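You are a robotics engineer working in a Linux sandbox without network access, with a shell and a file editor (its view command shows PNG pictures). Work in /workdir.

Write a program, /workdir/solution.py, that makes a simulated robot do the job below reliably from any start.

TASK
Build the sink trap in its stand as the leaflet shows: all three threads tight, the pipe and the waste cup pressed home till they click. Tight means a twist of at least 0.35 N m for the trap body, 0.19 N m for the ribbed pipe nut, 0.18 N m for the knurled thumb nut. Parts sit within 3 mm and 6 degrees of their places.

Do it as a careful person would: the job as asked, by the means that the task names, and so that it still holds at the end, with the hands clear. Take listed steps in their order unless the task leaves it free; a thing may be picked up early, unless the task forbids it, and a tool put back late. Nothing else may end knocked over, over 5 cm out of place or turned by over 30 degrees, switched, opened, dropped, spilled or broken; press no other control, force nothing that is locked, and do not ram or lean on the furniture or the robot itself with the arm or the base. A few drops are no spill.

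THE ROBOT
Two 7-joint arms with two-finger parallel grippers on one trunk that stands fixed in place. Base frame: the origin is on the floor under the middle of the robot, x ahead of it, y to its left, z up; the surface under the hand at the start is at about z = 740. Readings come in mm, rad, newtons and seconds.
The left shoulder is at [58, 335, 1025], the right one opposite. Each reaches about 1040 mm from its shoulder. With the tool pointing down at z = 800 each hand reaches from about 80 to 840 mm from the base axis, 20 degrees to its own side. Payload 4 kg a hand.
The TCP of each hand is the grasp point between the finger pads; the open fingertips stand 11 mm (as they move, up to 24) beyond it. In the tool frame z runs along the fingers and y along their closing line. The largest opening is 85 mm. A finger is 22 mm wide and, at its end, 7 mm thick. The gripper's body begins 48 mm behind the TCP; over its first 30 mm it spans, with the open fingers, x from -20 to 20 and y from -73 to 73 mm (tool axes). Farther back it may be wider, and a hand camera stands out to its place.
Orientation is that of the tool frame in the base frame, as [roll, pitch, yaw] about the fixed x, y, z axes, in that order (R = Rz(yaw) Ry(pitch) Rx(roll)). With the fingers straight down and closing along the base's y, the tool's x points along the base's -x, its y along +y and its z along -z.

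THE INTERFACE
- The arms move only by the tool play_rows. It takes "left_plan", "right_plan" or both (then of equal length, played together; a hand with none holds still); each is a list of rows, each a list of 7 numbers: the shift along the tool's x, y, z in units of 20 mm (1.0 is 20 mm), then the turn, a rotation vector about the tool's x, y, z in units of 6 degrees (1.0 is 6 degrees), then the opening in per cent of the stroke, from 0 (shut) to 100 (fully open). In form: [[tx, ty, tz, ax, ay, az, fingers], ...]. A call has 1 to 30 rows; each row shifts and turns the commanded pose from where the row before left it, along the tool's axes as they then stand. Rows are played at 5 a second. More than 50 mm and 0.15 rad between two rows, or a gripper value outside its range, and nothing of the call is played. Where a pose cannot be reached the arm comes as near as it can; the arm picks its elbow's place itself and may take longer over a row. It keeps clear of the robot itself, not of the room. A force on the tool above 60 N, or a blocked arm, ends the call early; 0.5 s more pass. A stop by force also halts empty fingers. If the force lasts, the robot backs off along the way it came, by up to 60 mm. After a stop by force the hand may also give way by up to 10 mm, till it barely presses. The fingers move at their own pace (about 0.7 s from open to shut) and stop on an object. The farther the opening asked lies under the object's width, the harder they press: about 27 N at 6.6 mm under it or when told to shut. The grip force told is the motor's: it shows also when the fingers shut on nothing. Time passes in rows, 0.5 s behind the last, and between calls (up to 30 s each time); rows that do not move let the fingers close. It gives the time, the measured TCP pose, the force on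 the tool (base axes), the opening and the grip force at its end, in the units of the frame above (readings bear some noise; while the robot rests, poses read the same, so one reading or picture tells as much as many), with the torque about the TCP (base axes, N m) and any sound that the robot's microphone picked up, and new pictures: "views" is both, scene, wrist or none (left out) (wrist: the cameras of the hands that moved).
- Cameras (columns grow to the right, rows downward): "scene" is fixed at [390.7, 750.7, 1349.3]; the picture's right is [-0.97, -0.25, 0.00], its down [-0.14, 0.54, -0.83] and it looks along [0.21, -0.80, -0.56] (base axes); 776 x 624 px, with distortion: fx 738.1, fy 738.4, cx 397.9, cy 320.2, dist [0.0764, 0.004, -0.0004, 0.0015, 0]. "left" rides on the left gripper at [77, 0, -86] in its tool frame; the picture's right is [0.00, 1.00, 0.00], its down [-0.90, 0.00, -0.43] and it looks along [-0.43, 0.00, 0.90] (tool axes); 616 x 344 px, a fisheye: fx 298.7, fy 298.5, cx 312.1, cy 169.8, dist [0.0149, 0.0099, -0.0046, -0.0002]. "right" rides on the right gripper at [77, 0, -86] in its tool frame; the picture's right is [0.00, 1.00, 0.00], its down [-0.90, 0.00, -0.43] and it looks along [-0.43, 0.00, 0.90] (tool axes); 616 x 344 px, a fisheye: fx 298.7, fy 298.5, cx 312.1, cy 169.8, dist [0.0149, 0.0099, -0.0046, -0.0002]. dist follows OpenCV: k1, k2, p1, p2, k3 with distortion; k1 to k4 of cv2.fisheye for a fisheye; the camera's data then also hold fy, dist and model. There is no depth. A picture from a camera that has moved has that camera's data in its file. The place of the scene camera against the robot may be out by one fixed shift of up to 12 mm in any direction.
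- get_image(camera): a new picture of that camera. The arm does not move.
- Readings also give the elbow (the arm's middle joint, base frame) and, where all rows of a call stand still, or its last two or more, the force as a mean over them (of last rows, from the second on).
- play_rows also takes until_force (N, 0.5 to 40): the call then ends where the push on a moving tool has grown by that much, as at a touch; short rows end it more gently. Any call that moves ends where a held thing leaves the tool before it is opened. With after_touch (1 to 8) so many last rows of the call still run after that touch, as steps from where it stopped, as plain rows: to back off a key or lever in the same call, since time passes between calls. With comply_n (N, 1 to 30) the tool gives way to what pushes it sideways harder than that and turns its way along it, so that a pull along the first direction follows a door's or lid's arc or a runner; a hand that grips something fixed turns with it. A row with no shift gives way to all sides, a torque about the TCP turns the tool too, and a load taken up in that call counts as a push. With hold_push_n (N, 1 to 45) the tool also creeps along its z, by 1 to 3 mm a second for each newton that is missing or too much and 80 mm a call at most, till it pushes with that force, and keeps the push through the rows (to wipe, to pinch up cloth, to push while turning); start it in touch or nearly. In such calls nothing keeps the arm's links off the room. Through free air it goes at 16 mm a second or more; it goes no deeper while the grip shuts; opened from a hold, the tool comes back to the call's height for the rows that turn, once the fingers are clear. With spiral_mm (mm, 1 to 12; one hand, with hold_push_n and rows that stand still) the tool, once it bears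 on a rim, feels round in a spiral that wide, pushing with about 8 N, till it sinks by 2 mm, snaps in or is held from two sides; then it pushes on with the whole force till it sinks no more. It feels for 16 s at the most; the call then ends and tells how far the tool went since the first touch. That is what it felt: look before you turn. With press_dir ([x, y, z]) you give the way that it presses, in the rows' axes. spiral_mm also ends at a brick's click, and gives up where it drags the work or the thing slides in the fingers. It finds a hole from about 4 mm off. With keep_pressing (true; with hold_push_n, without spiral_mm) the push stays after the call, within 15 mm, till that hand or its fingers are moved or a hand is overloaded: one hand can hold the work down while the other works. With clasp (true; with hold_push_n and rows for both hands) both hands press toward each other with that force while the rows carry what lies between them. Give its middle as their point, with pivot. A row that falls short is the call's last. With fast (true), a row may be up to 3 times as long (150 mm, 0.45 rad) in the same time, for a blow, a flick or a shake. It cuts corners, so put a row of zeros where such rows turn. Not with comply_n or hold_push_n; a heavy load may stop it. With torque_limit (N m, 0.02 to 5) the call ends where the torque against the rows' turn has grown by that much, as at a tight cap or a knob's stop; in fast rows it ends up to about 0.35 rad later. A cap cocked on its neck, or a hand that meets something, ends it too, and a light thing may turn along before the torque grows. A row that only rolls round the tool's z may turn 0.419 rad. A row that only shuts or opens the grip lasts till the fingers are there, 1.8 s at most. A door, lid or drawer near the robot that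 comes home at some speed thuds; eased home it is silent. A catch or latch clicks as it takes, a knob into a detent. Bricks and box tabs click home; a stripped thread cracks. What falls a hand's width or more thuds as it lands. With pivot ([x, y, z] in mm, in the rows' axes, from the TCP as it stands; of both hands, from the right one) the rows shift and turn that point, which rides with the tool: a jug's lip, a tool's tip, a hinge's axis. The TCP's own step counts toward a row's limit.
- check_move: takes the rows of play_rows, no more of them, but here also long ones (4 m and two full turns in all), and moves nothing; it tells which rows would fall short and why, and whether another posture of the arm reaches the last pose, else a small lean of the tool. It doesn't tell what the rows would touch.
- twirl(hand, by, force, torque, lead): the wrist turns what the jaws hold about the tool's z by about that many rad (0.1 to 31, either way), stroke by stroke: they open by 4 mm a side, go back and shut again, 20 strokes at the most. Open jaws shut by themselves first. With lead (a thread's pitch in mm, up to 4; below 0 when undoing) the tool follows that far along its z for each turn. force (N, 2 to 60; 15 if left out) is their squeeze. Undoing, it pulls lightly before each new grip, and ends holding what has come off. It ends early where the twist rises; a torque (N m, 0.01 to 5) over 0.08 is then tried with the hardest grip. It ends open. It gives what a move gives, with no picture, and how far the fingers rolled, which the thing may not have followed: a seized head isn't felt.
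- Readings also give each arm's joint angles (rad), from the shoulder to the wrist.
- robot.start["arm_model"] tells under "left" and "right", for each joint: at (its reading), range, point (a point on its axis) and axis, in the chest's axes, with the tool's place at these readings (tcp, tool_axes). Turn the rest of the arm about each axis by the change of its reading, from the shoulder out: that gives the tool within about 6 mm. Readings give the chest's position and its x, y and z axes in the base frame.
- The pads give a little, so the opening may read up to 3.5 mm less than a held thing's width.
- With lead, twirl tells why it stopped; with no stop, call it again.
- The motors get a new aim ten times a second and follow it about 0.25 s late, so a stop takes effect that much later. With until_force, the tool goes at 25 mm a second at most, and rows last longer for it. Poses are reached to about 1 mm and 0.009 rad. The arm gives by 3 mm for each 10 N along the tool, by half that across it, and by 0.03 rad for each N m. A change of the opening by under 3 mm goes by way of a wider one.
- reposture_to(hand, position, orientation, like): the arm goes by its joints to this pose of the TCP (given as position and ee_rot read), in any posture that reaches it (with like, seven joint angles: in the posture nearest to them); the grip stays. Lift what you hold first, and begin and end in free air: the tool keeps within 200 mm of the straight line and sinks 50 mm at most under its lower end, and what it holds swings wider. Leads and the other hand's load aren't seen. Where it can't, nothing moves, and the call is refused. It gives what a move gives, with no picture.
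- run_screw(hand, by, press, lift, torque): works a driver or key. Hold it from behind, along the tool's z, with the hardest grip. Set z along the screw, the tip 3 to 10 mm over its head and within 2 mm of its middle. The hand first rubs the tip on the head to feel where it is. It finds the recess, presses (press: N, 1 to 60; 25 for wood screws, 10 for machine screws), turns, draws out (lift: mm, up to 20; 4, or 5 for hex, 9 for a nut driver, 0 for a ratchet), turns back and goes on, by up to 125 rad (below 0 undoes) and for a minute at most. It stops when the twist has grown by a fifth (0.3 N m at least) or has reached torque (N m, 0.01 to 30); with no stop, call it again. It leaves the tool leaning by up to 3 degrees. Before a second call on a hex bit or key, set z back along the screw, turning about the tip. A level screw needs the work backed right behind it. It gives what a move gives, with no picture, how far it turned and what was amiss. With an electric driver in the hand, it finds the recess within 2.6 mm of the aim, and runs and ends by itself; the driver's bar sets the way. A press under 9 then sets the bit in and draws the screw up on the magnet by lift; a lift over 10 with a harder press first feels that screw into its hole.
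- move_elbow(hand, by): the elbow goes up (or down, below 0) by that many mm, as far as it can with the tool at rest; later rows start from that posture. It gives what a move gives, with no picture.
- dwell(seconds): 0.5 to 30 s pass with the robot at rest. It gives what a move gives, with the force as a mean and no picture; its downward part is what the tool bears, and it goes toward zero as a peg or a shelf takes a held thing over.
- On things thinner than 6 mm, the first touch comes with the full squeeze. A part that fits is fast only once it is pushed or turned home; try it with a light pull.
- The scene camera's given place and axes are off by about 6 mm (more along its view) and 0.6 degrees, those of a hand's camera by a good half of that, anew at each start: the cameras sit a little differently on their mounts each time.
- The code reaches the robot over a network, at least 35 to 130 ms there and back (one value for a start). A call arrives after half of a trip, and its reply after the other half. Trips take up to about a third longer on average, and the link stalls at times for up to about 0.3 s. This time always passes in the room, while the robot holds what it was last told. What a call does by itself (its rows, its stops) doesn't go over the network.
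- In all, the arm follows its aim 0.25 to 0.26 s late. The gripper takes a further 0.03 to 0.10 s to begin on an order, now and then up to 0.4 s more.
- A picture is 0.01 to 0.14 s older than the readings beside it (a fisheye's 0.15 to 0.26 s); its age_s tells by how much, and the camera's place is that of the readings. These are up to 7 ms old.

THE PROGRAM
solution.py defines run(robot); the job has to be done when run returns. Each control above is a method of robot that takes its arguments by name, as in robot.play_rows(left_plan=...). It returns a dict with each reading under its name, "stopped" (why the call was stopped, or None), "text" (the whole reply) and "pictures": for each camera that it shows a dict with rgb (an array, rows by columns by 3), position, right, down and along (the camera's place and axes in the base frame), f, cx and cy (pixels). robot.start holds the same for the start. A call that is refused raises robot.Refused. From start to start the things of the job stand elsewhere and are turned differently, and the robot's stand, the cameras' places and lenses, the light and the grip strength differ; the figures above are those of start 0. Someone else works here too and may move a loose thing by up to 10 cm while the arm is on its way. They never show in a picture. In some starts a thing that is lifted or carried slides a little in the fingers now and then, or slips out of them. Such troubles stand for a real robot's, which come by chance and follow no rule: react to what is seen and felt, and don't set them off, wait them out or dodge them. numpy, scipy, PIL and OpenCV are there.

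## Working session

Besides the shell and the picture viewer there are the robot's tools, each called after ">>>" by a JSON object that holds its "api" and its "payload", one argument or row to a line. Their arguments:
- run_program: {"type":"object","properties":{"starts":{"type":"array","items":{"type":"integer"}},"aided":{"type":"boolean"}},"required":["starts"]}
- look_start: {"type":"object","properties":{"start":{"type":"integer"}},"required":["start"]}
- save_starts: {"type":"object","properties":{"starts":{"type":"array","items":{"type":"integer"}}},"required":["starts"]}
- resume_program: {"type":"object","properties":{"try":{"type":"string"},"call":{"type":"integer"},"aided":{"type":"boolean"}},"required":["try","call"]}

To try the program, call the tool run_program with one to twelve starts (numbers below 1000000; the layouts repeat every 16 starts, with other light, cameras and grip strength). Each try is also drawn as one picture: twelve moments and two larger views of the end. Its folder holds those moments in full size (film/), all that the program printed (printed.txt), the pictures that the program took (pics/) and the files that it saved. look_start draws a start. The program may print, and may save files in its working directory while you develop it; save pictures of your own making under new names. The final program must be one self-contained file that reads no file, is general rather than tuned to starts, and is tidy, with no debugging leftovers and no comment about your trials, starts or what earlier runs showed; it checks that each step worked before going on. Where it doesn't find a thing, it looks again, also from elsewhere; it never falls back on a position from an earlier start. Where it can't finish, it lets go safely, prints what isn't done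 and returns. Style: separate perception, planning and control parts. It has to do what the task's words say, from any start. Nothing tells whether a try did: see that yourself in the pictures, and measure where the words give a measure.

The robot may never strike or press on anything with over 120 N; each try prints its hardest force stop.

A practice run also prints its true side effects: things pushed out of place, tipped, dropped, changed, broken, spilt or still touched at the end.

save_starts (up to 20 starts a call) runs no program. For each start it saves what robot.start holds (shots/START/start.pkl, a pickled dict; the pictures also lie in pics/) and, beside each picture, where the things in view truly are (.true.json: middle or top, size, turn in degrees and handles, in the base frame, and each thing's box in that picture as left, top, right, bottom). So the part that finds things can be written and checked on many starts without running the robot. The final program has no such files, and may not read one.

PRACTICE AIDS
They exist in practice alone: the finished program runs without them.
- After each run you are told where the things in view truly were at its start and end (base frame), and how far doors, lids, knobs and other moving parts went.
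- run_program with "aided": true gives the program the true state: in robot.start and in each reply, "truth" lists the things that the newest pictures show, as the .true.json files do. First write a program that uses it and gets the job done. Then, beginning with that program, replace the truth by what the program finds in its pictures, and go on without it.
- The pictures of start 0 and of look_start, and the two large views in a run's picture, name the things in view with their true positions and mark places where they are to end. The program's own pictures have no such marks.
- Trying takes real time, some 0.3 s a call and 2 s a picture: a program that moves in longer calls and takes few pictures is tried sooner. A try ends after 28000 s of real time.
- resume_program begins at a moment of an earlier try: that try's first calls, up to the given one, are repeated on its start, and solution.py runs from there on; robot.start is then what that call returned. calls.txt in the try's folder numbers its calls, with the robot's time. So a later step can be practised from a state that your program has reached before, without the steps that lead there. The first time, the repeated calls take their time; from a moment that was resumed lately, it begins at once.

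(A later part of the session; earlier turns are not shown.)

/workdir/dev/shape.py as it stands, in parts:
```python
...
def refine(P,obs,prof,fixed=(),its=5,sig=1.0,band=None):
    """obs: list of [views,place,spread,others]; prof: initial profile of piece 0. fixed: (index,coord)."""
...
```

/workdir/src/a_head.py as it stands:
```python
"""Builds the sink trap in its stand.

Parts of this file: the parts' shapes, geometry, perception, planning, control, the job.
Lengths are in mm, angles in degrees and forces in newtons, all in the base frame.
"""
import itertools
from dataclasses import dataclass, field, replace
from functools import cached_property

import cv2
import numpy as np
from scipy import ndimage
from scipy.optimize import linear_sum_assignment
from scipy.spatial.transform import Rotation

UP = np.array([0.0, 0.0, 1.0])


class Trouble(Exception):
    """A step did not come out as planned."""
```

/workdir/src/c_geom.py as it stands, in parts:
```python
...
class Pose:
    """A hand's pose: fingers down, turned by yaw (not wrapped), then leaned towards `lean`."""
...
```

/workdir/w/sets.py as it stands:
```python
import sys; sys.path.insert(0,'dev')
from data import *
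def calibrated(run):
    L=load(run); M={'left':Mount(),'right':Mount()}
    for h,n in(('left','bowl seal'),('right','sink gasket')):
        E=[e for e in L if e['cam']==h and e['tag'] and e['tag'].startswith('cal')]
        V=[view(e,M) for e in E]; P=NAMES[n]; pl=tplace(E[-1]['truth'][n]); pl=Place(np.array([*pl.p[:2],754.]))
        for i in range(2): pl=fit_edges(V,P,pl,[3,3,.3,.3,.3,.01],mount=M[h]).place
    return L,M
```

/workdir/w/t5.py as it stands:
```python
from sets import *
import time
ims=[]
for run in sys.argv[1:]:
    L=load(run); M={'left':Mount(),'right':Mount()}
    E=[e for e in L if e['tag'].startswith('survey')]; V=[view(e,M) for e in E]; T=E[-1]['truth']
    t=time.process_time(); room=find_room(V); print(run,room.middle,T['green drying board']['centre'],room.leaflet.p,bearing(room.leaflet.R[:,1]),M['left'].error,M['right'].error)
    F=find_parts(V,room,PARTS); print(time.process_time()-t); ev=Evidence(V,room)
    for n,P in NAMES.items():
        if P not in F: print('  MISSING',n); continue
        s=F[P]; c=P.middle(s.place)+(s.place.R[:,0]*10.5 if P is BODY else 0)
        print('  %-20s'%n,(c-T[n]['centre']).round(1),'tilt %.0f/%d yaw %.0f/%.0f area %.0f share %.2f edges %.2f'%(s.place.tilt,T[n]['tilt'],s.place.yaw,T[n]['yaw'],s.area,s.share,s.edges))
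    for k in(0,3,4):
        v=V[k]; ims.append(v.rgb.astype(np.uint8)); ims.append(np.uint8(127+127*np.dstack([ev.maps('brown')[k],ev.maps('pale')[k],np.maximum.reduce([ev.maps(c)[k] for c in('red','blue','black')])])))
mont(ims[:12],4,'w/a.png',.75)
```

```bash
cd /workdir
for i in 10 16 17 18 25 26 27 28; do echo "#e$i"; cat dev/e$i.py | cut -c1-260; done; grep -h elbow runs/031_start0/printed.txt | cut -c1-150 | head -32
```

```text
#e10
def run(robot):
    g=Rig(robot)
    h='left'; g.pic('scene'); g.op[h]=0
    S=np.array([526.6,17.3])
    g.fine(h,[S[0],S[1],829+24+2]); g.show('bowl seal')
    g.grip(h,80); g.pic(h); g.show('bowl seal')
    g.go(h,[S[0],S[1],900]); g.pic(h); g.show('bowl seal','trap bowl')
    t=g.truth['trap body']; b=g.c('trap body'); a=np.radians(t['yaw']); b=b[:2]-10.5*np.array([np.cos(a),np.sin(a)])
    R=down(t['yaw']+180)
    g.pick(h,b,747+30,56,R,z=940)
    R=down(180);g.over(h,S,R,z=940); g.fine(h,[S[0],S[1],829+50+5]); g.show('trap body')
    g.dn(h,25,4,step=1); g.show('trap body','trap bowl','bowl seal')
    g.grip(h,90); g.go(h,[S[0],S[1],980]); g.pic(h); g.show('trap body','trap bowl','bowl seal')
    az=-55
    g.go(h,[450,150,980],down(az+180),op=100); g.joints(h)
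    R=side(az,82); d=R[:,2]; P=np.array([S[0],S[1],809.])
    g.go(h,P-d*90+[0,0,100],R); g.joints(h)
    g.go(h,P-d*90,R); g.joints(h); g.pic(h); g.go(h,P-d*40); g.fine(h,P-d*6); g.grip(h,0); g.pic(h); g.joints(h); g.pic('scene'); g.show('trap body','trap bowl','trap stand')
#e16
def run(robot):
    g=Rig(robot)
    g.op['left']=0
    h='right'; S=np.array([526.4,18.4]); n='pipe seal'
    b=np.array([695.3,-140]); g.go(h,[b[0],b[1],800],op=49/.85); g.fine(h,[b[0],b[1],753+tip(18)])
    g.grip(h,0); g.go(h,[b[0],b[1],1000]); g.show(n)
    g.go(h,[S[0],S[1],1000]); g.fine(h,[S[0],S[1],944.5+tip(18)]); g.show(n); print(g.pose(h)[0]); g.pic(h)
    g.grip(h,38/.85); g.show(n); g.pic(h); g.note(robot.dwell(seconds=1)); g.show(n)
    g.v=True
    for i in range(5):
        g.go(h,g.cmd[h][0]-[0,0,3]); g.show(n)
    g.pic(h)
    g.grip(h,50/.85); g.show(n); g.note(robot.dwell(seconds=1)); g.show(n)
    g.go(h,[S[0],S[1],1020]); g.pic(h); g.pic('left'); g.show(n)
#e17
def run(robot):
    g=Rig(robot)
    g.op['left']=0
    h='right'; S=np.array([526.5,18.5]); n='pipe seal'
    g.go(h,[S[0],S[1],990],op=32.5/.85); g.fine(h,[S[0],S[1],952+tip(32)]); g.show(n)
    g.v=True
    for i in range(8):
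        rep=g.go(h,g.cmd[h][0]-[0,0,3],still=1); g.show(n)
        if rep[h+'_force'][2]>10: break
    g.pic(h)
    for i in range(6):
        rep=g.dn(h,6,6); g.show(n)
        if rep['stopped']: break
    g.v=False
    g.pic(h); g.pic('left')
    g.go(h,[S[0],S[1],1020],op=45/.85); g.pic(h); g.pic('left'); g.show(n)
#e18
def run(robot):
    g=Rig(robot)
    g.op['left']=0
    h='right'; S=np.array([526.5,18.3]); n='ribbed pipe nut'
    b=g.c(n) if n in g.truth else np.array([763,-271,756.])
    g.pick(h,[763,-271],750,49,z=1000); g.show(n); g.pic(h)
    g.go(h,[630,-130,900]); g.go(h,[630,-130,790]); g.dn(h,25,3); g.grip(h,65/.85); g.show(n)
    b=g.c(n); g.fine(h,[b[0],b[1],752+tip(49)]); g.grip(h,0); g.go(h,[b[0],b[1],1000]); g.show(n); g.pic(h)
    g.go(h,[S[0],S[1],1000]); g.yawto(h,[S[0],S[1],1000],0,20); g.fine(h,[S[0],S[1],975]); g.show(n); g.pic(h)
    for i in range(3):
        rep=g.dn(h,30,6); g.show(n,'pipe seal')
        if rep['stopped']: break
    g.pic('left')
    for i in range(3):
        g.raw(h,[[0,0,0,0,0,3.5,0]]*5,hold_push_n=4,torque_limit=.15); g.show(n,'pipe seal','trap body','inlet pipe')
#e25
def run(robot):
    g=Rig(robot)
    g.op['left']=0
    h='right'; S=np.array([526.4,18.3])
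    n='sink gasket'; b=np.array([600,-260.])
    g.go(h,[b[0],b[1],1040]); g.go(h,[b[0],b[1],800],op=68/.85); g.fine(h,[b[0],b[1],752+tip(58)])
    g.grip(h,40/.85); g.show(n); g.go(h,[b[0],b[1],753+tip(40)],still=2); g.show(n)
    g.grip(h,0); g.go(h,[b[0],b[1],1040]); g.show(n); g.pic(h); print(g.pose(h)[0])
    g.go(h,[S[0],S[1],1040]); g.fine(h,[S[0],S[1],985+tip(26)]); g.pic(h); g.show(n,'waste cup')
    g.dn(h,25,2,step=1); g.show(n); z=g.pose(h)[0][2]; print('touch, tips',z-tip(26)); g.go(h,[S[0],S[1],z+1]); g.pic(h)
    g.grip(h,56/.85); g.show(n); g.note(robot.dwell(seconds=1.5)); g.show(n); g.pic(h)
    g.grip(h,68/.85); g.show(n); g.go(h,[S[0],S[1],1040]); g.pic(h); g.show(n)
    n='steel waste flange'
    g.over(h,[461,-322],z=1040); g.pick(h,[461,-322],752,59,z=1040); g.show(n); g.pic(h)
    g.go(h,[S[0],S[1],1040]); g.fine(h,[S[0],S[1],980+5+tip(59)]); g.show(n); g.pic(h)
    g.dn(h,30,3,step=1); g.show(n,'sink gasket'); g.pic(h)
    g.grip(h,70/.85); g.show(n,'sink gasket'); g.go(h,[S[0],S[1],1050]); g.pic(h); g.show(n,'sink gasket')
#e26
def exact(g,h,p):
    p=np.array(p,float)
    g.go(h,g.cmd[h][0]+p-g.pose(h)[0],still=1)
    for i in range(3):
        e=p-g.pose(h)[0]
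        if np.linalg.norm(e[:2])<.45: break
        g.go(h,g.cmd[h][0]+e*.7)
def run(robot):
    g=Rig(robot)
    g.op['left']=0
    h='right'; S=np.array([526.3,18.4])
    n='sink gasket'
    for y in (-90,0):
        g.go(h,[S[0],S[1],1010],down(y),op=72/.85); exact(g,h,[S[0],S[1],963+tip(58)]); g.show(n)
        g.grip(h,56.5/.85); g.show(n,'waste cup'); g.grip(h,72/.85); g.show(n)
    g.go(h,[S[0],S[1],1040]); g.pic(h); g.show(n)
    n='steel waste flange'
    g.over(h,[461,-322],z=1040); g.pick(h,[461,-322],756,59,z=1040); g.show(n)
    g.go(h,[S[0],S[1],1040]); exact(g,h,[S[0],S[1],980+9+tip(59)]); g.show(n)
    g.dn(h,30,3,step=1); g.show(n,'sink gasket'); g.pic(h)
    g.grip(h,70/.85); g.show(n,'sink gasket'); g.go(h,[S[0],S[1],1050]); g.pic(h); g.show(n,'sink gasket')
    n='knurled thumb nut'
    g.over(h,[659,-203],z=1000); g.pick(h,[659,-203],747+17,28,z=1000); g.show(n); g.pic(h)
    g.go(h,[560,-100,1040]); g.go(h,[S[0],S[1],1040]); exact(g,h,[S[0],S[1],980+17+tip(28)]); g.show(n); g.pic(h)
    g.dn(h,30,3,step=1); g.show(n,'steel waste flange'); g.pic(h)
    g.raw(h,[[0]*7]*5,hold_push_n=3); g.show(n)
    for i in range(6):
        g.raw(h,[[0,0,0,0,0,2.5,0]]*3,hold_push_n=3); g.show(n,'waste cup','steel waste flange')
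#e27
def exact(g,h,p):
    p=np.array(p,float)
    g.go(h,g.cmd[h][0]+p-g.pose(h)[0],still=1)
    for i in range(3):
        e=p-g.pose(h)[0]
        if np.linalg.norm(e[:2])<.45: break
        g.go(h,g.cmd[h][0]+e*.7)
def run(robot):
    g=Rig(robot)
    g.op['left']=0
    h='right'; S=np.array([526.2,18.2]); n='knurled thumb nut'
    g.go(h,[600,-200,1050])
    g.grip('left',100); p,R=g.pose('left'); g.go('left',p-R[:,2]*70); R2=side(-55,88)
    P=np.array([S[0],S[1],953.])-R2[:,2]*8
    g.go('left',P-R2[:,2]*70,R2,still=2); g.pic('left'); exact(g,'left',P); g.grip('left',0); g.pic('left'); g.joints('left'); g.show('waste cup','inlet pipe','trap bowl','sink gasket')
    g.pick(h,[659,-203],747+17,28,z=1000); g.show(n)
    g.go(h,[560,-100,1040]); g.go(h,[S[0],S[1],1040],down(20)); exact(g,h,[S[0],S[1],980+17+tip(28)]); g.show(n); g.pic('left')
    g.dn(h,30,3,step=1); g.show(n,'steel waste flange'); g.pic('left')
    for k in range(3):
        g.raw(h,[[0,0,0,0,0,3.5,0]]*15,hold_push_n=2,torque_limit=.1); g.show(n,'waste cup','steel waste flange')
        g.grip(h,40/.85); p,R=g.pose(h); y=np.degrees(np.arctan2(-R[1,0],-R[0,0])); y=y-360 if y>40 else y
        g.raw(h,[[0,0,0,0,0,-(20-y)/15/6,40/.85]]*15); exact(g,h,[S[0],S[1],p[2]]); g.grip(h,0)
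    g.pic('left')
    g.raw(h,[[0,0,0,0,0,1,0]]*30,hold_push_n=2,torque_limit=.07); g.show(n,'waste cup')
    curve(g,h,n,25,4,.6); g.show(n,'waste cup','inlet pipe','steel waste flange','sink gasket'); g.pic('left')
#e28
def run(robot):
    g=Rig(robot)
    g.op['left']=0
    h='right'; S=np.array([526.2,17.8]); n='knurled thumb nut'; tot=1225
    for k in range(6):
        g.grip(h,40/.85); p,R=g.pose(h); y=np.degrees(np.arctan2(-R[1,0],-R[0,0])); y=y-360 if y>40 else y
        g.raw(h,[[0,0,0,0,0,-(20-y)/15/6,40/.85]]*15); g.grip(h,0)
        rep=g.raw(h,[[0,0,0,0,0,1.7,0]]*30,hold_push_n=2,torque_limit=.07); g.show(n,'waste cup')
        p,R=g.pose(h); y=np.degrees(np.arctan2(-R[1,0],-R[0,0])); y=y-360 if y>40 else y
        tot+=20-y; print('total',tot)
        if rep['stopped']: break
    curve(g,h,n,25,4,.6); g.show(n,'waste cup','inlet pipe','steel waste flange','sink gasket'); g.pic('left')
    curve(g,h,n,5,-3,.6)
survey0 left t 2.1 err [ 0.3  0.1 -0.8] yaw 5 j7 2.199 elbow [228.5, 355.7, 1408.2] F [-0.4, 0.4, -1.0] op 85.1
survey0 right t 2.1 err [-1.9 -1.  -0.2] yaw -5 j7 2.019 elbow [273.1, -393.6, 1379.6] F [0.1, -0.2, -1.0] op 85.1
survey1 left t 4.7 err [ 1.1 -0.3  0.2] yaw 45 j7 2.15 elbow [153.8, 400.3, 1428.8] F [-0.1, -0.9, -0.1] op 85.1
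survey1 right t 4.7 err [-0.5 -0.1  1.1] yaw -45 j7 1.916 elbow [171.8, -466.4, 1409.2] F [-0.1, 0.1, 0.7] op 85.1
survey2 left t 10.4 err [ 0.  -0.6  0.5] yaw 170 j7 0.07 elbow [237.1, 362.5, 1404.1] F [0.7, -0.1, 0.9] op 85.1
survey2 right t 10.4 err [0.7 0.4 0.4] yaw -170 j7 -0.089 elbow [241.8, -398.1, 1398.1] F [0.3, 0.3, 0.3] op 85.1
survey3 left t 12.7 err [-1.7 -0.5 -0.1] yaw 170 j7 -0.389 elbow [266.2, 274.4, 1389.4] F [-0.3, 0.5, -0.3] op 85.1
survey3 right t 12.7 err [2.2 0.4 0.8] yaw -170 j7 -0.511 elbow [287.0, -307.0, 1379.5] F [-0.3, 0.0, 0.9] op 85.1
park left t 15.4 err [-0.6 -0.2  0.7] yaw 130 j7 0.834 elbow [177.8, 376.7, 1423.9] F [-0.3, 0.2, 0.6] op 85.1
park right t 15.4 err [0.5 0.2 0. ] yaw -130 j7 0.688 elbow [183.1, -423.5, 1416.5] F [-0.3, -0.5, -0.3] op 85.1
cal0 left t 19.2 err [ 0.4 -0.6 -0.7] yaw 42 j7 1.902 elbow [433.9, 274.1, 1209.2] F [0.8, -0.5, 0.6] op 85.1
cal1 left t 22.3 err [ 0.4  0.6 -0.5] yaw 102 j7 1.047 elbow [442.4, 282.8, 1200.8] F [0.3, 0.1, 0.8] op 85.1
cal2 left t 25.4 err [-0.2  0.8  0.7] yaw 162 j7 -0.126 elbow [426.2, 234.0, 1207.4] F [0.0, -0.4, -0.1] op 85.1
cal3 left t 28.6 err [-0.3  0.5  0.5] yaw 222 j7 -1.166 elbow [411.7, 195.6, 1214.1] F [0.0, -0.5, -0.4] op 85.1
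cal4 left t 31.7 err [-1.2 -0.2  0.4] yaw 282 j7 -2.11 elbow [389.8, 219.0, 1257.7] F [0.2, 0.3, -0.6] op 85.1
hover knurled thumb nut left t 39.1 err [ 0.4  0.6 -0.5] yaw 157 j7 -0.3 elbow [401.6, 249.6, 1259.9] F [-0.5, 0.0, -1.2] op 85.1
hover inlet pipe left t 44.4 err [ 0.8 -0.6  0.2] yaw 211 j7 -1.244 elbow [269.7, 251.1, 1379.7] F [0.9, -0.3, 0.6] op 85.1
hover bowl seal left t 50.3 err [ 0.5  0.6 -0.9] yaw 112 j7 0.684 elbow [435.0, 275.5, 1206.9] F [0.9, -0.3, 0.6] op 85.1
hover trap bowl left t 56.3 err [0.  0.7 0.5] yaw 233 j7 -1.175 elbow [418.1, 305.8, 1243.2] F [-0.2, -0.8, -0.4] op 85.1
hover trap body left t 60.2 err [ 0.  -0.6 -0.1] yaw 155 j7 0.251 elbow [397.2, 409.7, 1262.5] F [-0.1, 0.7, 0.1] op 85.1
cal0 right t 67.2 err [-0.8  0.1  0.8] yaw -58 j7 1.653 elbow [386.2, -452.3, 1263.1] F [-0.2, -0.3, 0.2] op 85.1
cal1 right t 70.3 err [ 0.1 -0.9 -0.2] yaw -117 j7 0.733 elbow [320.3, -444.0, 1333.9] F [-0.3, -0.5, 0.0] op 85.1
cal2 right t 73.4 err [-0.5  0.2  0.2] yaw -177 j7 -0.127 elbow [377.0, -395.7, 1293.3] F [-0.9, -0.8, -0.6] op 85.1
cal3 right t 76.5 err [-0.2 -1.1  0.3] yaw -238 j7 -1.15 elbow [317.4, -335.1, 1357.8] F [0.0, 0.2, 1.5] op 85.1
cal4 right t 79.6 err [-0.1  0.6  0.6] yaw -297 j7 -1.998 elbow [385.8, -313.2, 1291.8] F [-0.1, -0.1, -0.1] op 85.1
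hover steel waste flange right t 86.3 err [0.4 0.  0. ] yaw -173 j7 -0.115 elbow [243.7, -416.7, 1395.2] F [0.5, 0.6, -0.7] op 85.1
hover ribbed pipe nut right t 90.8 err [ 0.5 -0.9 -0.4] yaw -226 j7 -0.852 elbow [426.0, -360.7, 1228.6] F [0.1, 0.0, 0.4] op 85.1
hover sink gasket right t 95.7 err [-0.5  0.1 -1. ] yaw -165 j7 -0.003 elbow [376.4, -389.6, 1296.7] F [-0.3, 1.0, -0.1] op 85.1
hover waste cup right t 98.8 err [-0.9  0.  -0.5] yaw -185 j7 -0.258 elbow [409.1, -366.2, 1254.5] F [-0.2, 0.1, 1.1] op 85.1
hover pipe seal right t 103.5 err [-0.6  0.  -0.3] yaw -102 j7 0.888 elbow [421.5, -341.1, 1243.8] F [-0.4, 0.2, -0.2] op 85.1
hover trap stand right t 109.3 err [ 0.6 -0.8  0.6] yaw -187 j7 -0.764 elbow [345.8, -233.9, 1316.7] F [0.3, 0.8, 0.1] op 85.1
pre right t 117.3 err [ 0.1 -0.5 -1. ] yaw -62 j7 1.115 elbow [370.3, -312.2, 1310.2] F [-0.5, -1.4, 0.2] op 42.4
```

```bash
cd /workdir; cat src/a_head.py src/c_geom.py > solution.py; cat >> solution.py <<'E'
def run(robot):
    import time,os
    s=robot.start; print([k for k in s], os.cpu_count()); print([(j['range']) for j in s['arm_model']['left']['joints']] if 'joints' in s['arm_model']['left'] else s['arm_model']['left'])
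    t=time.process_time(); a=np.random.rand(1000,1000); [np.sin(a) for i in range(20)]; print('cpu',time.process_time()-t)
    for h,sg in(('left',1),('right',-1)):
        P=Pose(np.array([340,390*sg,1020.]),170*sg)
        try:
            r=robot.reposture_to(hand=h,position=P.p.tolist(),orientation=Rotation.from_matrix(P.R).as_euler('xyz').tolist(),like=[0,0.1,0,1.9,0,1.1,0])
            print(r['time'],r[h+'_joint angles'],r[h+'_elbow'],r[h+'_position'],r['stopped'],[l for l in r['text'].split('\n') if not l.startswith(('left_','right_','chest'))])
        except robot.Refused as e: print('refused',e)
    print(robot.check_move(left_plan=[[5,0,3,0,0,0,100],[5,0,3,0,0,5,100]]))
    print(robot.check_move(left_plan=[[5,0,3,0,0,0,100],[40,0,3,0,0,5,100]]))
    print(robot.check_move(right_plan=[[5,0,3,0,0,0,100],[0,0,0,0,0,20,100],[0,0,0,0,0,20,100]]))
    r=robot.play_rows(left_plan=[[0]*6+[100]]*3); print({k:v for k,v in r.items() if 'right' not in k and k!='text'})
E
```

```text
(no output)
```

>>> {"api": "run_program", "payload": {
  "starts": [6],
  "aided": true
}}

```text
start 6: the program ran to its end; ended at 18 s after 6 calls; force stops 0; side effects: none; picture: runs/032_start6/film.png
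truly, at the start (base frame, mm): trap stand middle [742.0, 282.0, 769.0], turned -49.0 degrees; trap bowl middle [527.0, 98.0, 778.0], turned -43.0 degrees; bowl seal middle [705.0, 120.0, 756.0], turned -90.0 degrees; pipe seal middle [745.0, -190.0, 757.0], turned -90.0 degrees; sink gasket middle [650.0, -310.0, 756.0], turned -90.0 degrees; steel waste flange middle [413.0, -157.0, 748.0], turned -102.0 degrees; trap body middle [578.0, 319.0, 781.0], turned -141.0 degrees; inlet pipe middle [773.0, -74.0, 786.0], turned 17.0 degrees; ribbed pipe nut middle [791.0, 79.0, 756.0], turned 134.0 degrees; waste cup middle [563.0, -129.0, 771.0], turned 76.0 degrees; knurled thumb nut middle [644.0, 7.0, 762.0], turned -114.0 degrees; linen tray middle [620.0, 690.0, 754.0], turned -90.0 degrees; green drying board middle [655.0, -40.0, 747.0], turned -90.0 degrees
truly, at the end (base frame, mm): trap stand middle [742.0, 282.0, 769.0], turned -49.0 degrees; trap bowl middle [527.0, 98.0, 778.0], turned -43.0 degrees; bowl seal middle [705.0, 120.0, 756.0], turned -90.0 degrees; pipe seal middle [745.0, -190.0, 757.0], turned -90.0 degrees; sink gasket middle [650.0, -310.0, 756.0], turned -90.0 degrees; steel waste flange middle [413.0, -157.0, 748.0], turned -102.0 degrees; trap body middle [578.0, 319.0, 781.0], turned -141.0 degrees; inlet pipe middle [773.0, -74.0, 786.0], turned 17.0 degrees; ribbed pipe nut middle [791.0, 79.0, 756.0], turned 134.0 degrees; waste cup middle [563.0, -129.0, 771.0], turned 76.0 degrees; knurled thumb nut middle [644.0, 7.0, 762.0], turned -114.0 degrees
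0, 19.0], 'yaw': 134.0, 'tilt': 0, 'foot_top_z': [747.0, 766.0]}, {'name': 'waste cup', 'centre': [563.0, -129.0, 771.0], 'size': [57.0, 57.0, 48.0], 'yaw': 76.0, 'tilt': 0, 'foot_top_z': [747.0, 795.0]}, {'name': 'knurled thumb nut', 'centre': [644.0, 7.0, 762.0], 'size': [28.0, 28.0, 31.0], 'yaw': -114.0, 'tilt': 0, 'foot_top_z': [747.0, 778.0]}], 'pictures': {}}
{'stopped': None, 'time': 17.9, 'left_position': [339.9, 390.0, 1019.9], 'left_ee_rot': [3.138, -0.002, -0.171], 'left_force': [-0.2, 0.6, 0.2], 'left_mean force': [0.22, 0.08, -0.21], 'left_moment': [0.04, 0.0, -0.01], 'left_opening': 85.3, 'left_finger_force': 0.1, 'left_joint angles': [0.213, -0.03, 0.424, 1.976, 0.009, 1.192, 0.379], 'left_elbow': [53.7, 336.8, 1443.6], "left joints allow a turn about the tool's z of": [2.618, -3.316], 'chest position': [0.1, 0.0, 1024.9], 'chest axes': [[1.0, 0.0, 0.0], [0.0, 1.0, 0.0], [0.0, 0.0, 1.0]], 'truth': [{'name': 'trap stand', 'centre': [742.0, 282.0, 769.0], 'size': [150.0, 130.0, 44.0], 'yaw': -49.0, 'tilt': 0, 'foot_top_z': [747.0, 791.0]}, {'name': 'trap bowl', 'centre': [527.0, 98.0, 778.0], 'size': [59.0, 59.0, 62.0], 'yaw': -43.0, 'tilt': 0, 'foot_top_z': [747.0, 809.0]}, {'name': 'bowl seal', 'centre': [705.0, 120.0, 756.0], 'size': [58.0, 58.0, 4.0], 'yaw': -90.0, 'tilt': 0, 'foot_top_z': [754.0, 758.0]}, {'name': 'pipe seal', 'centre': [745.0, -190.0, 757.0], 'size': [39.0, 39.0, 6.0], 'yaw': -90.0, 'tilt': 0, 'foot_top_z': [754.0, 760.0]}, {'name': 'sink gasket', 'centre': [650.0, -310.0, 756.0], 'size': [58.0, 58.0, 4.0], 'yaw': -90.0, 'tilt': 0, 'foot_top_z': [754.0, 758.0]}, {'name': 'steel waste flange', 'centre': [413.0, -157.0, 748.0], 'size': [59.0, 59.0, 15.0], 'yaw': -102.0, 'tilt': 0, 'foot_top_z': [740.0, 755.0]}, {'name': 'trap body', 'centre':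 [578.0, 319.0, 781.0], 'size': [78.0, 57.0, 68.0], 'yaw': -141.0, 'tilt': 0, 'foot_top_z': [747.0, 815.0]}, {'name': 'inlet pipe', 'centre': [773.0, -74.0, 786.0], 'size': [32.0, 30.0, 78.0], 'yaw': 17.0, 'tilt': 0, 'foot_top_z': [747.0, 825.0]}, {'name': 'ribbed pipe nut', 'centre': [791.0, 79.0, 756.0], 'size': [49.0, 49.0, 19.0], 'yaw': 134.0, 'tilt': 0, 'foot_top_z': [747.0, 766.0]}, {'name': 'waste cup', 'centre': [563.0, -129.0, 771.0], 'size': [57.0, 57.0, 48.0], 'yaw': 76.0, 'tilt': 0, 'foot_top_z': [747.0, 795.0]}, {'name': 'knurled thumb nut', 'centre': [644.0, 7.0, 762.0], 'size': [28.0, 28.0, 31.0], 'yaw': -114.0, 'tilt': 0, 'foot_top_z': [747.0, 778.0]}], 'pictures': {}}
```

```bash
cd /workdir; sed "s/'truth': \[.*\], 'pictures'/'pictures'/" runs/032_start6/printed.txt | head -7 | cut -c1-1500; cat runs/032_start6/calls.txt | cut -c1-150; grep -h "stopped\|heard\|FORCE\|torque" runs/0{21,23,26,29,30}*/printed.txt | sed 's/.* t [0-9.]* //' | sort | uniq -c | sort -rn | head -12 | cut -c1-300
```

```text
['stopped', 'text', 'time', 'left_position', 'left_ee_rot', 'left_force', 'left_moment', 'left_opening', 'left_finger_force', 'left_joint angles', 'left_elbow', 'right_position', 'right_ee_rot', 'right_force', 'right_moment', 'right_opening', 'right_finger_force', 'right_joint angles', 'right_elbow', 'chest position', 'chest axes', 'truth', 'pictures', 'arm_model'] 2
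{'at': [0.45413, 0.58277, 1.02206, 1.4289, -0.49655, 1.40342, -2.56668], 'range': [[-3.05433, 3.05433], [-2.19911, 2.19911], [-3.05433, 3.05433], [0.03491, 2.53073], [-3.05433, 3.05433], [-2.04204, 2.04204], [-3.05433, 3.05433]], 'point': [[60.0, 330.0, -128.4], [62.4, 334.8, 0.0], [169.2, 289.8, 175.6], [275.9, 234.0, 348.3], [451.1, 340.7, 310.7], [538.8, 397.3, 293.1], [539.0, 397.2, 125.6]], 'axis': [[0.0, 0.0, -1.0], [0.4386, 0.8987, 0.0], [0.4946, -0.2414, 0.8349], [-0.4114, 0.7811, 0.4696], [0.8278, 0.5359, -0.1661], [-0.5435, 0.8394, -0.0002], [0.0006, 0.0001, -1.0]], 'slides': [False, False, False, False, False, False, False], 'tcp': [539.1, 397.2, -16.4], 'tool_axes': [[-1.0, 0.0003, -0.0006], [0.0003, 1.0, 0.0001], [0.0006, 0.0001, -1.0]]}
cpu 0.41271441200000003
9.7 [0.213, -0.03, 0.424, 1.976, 0.009, 1.192, 0.379] [52.7, 337.1, 1446.1] [339.7, 389.9, 1020.0] None ['time: 9.7']
16.4 [-0.148, -0.017, 0.063, 1.967, 0.003, 1.19, 0.386] [51.7, -334.0, 1448.1] [339.8, -390.1, 1019.8] None ['time: 16.4']
{'stopped': None, 'text': 'every row is in reach', 'every row is in reach': '', 'pictures': {}}
{'stopped': None, 'text': 'left hand would fall short: row 2 (row 2: joint 4 at its end (1 is at the shoulder); short by 473.0 mm and 0.314 rad; no clear posture reaches the last pose from here)', 'left hand would fall short': 'row 2 (row 2: joint 4 at its end (1 is at the shoulder); short by 473.0 mm and 0.314 rad; no clear posture reaches the last pose from here)', 'pictures': {}}
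1 9.7 s reposture_to
2 16.4 s reposture_to
3 16.5 s check_move
4 16.6 s check_move
5 16.7 s check_move
6 17.9 s play_rows
      1 stopped in row 9 (right hand): FORCE
      1 stopped in row 6 (right hand): the torque grew by the amount asked
      1 stopped in row 3 (right hand): the torque grew by the amount asked
      1 stopped in row 2 (right hand): the held thing left the tool
      1 heard: snap
```

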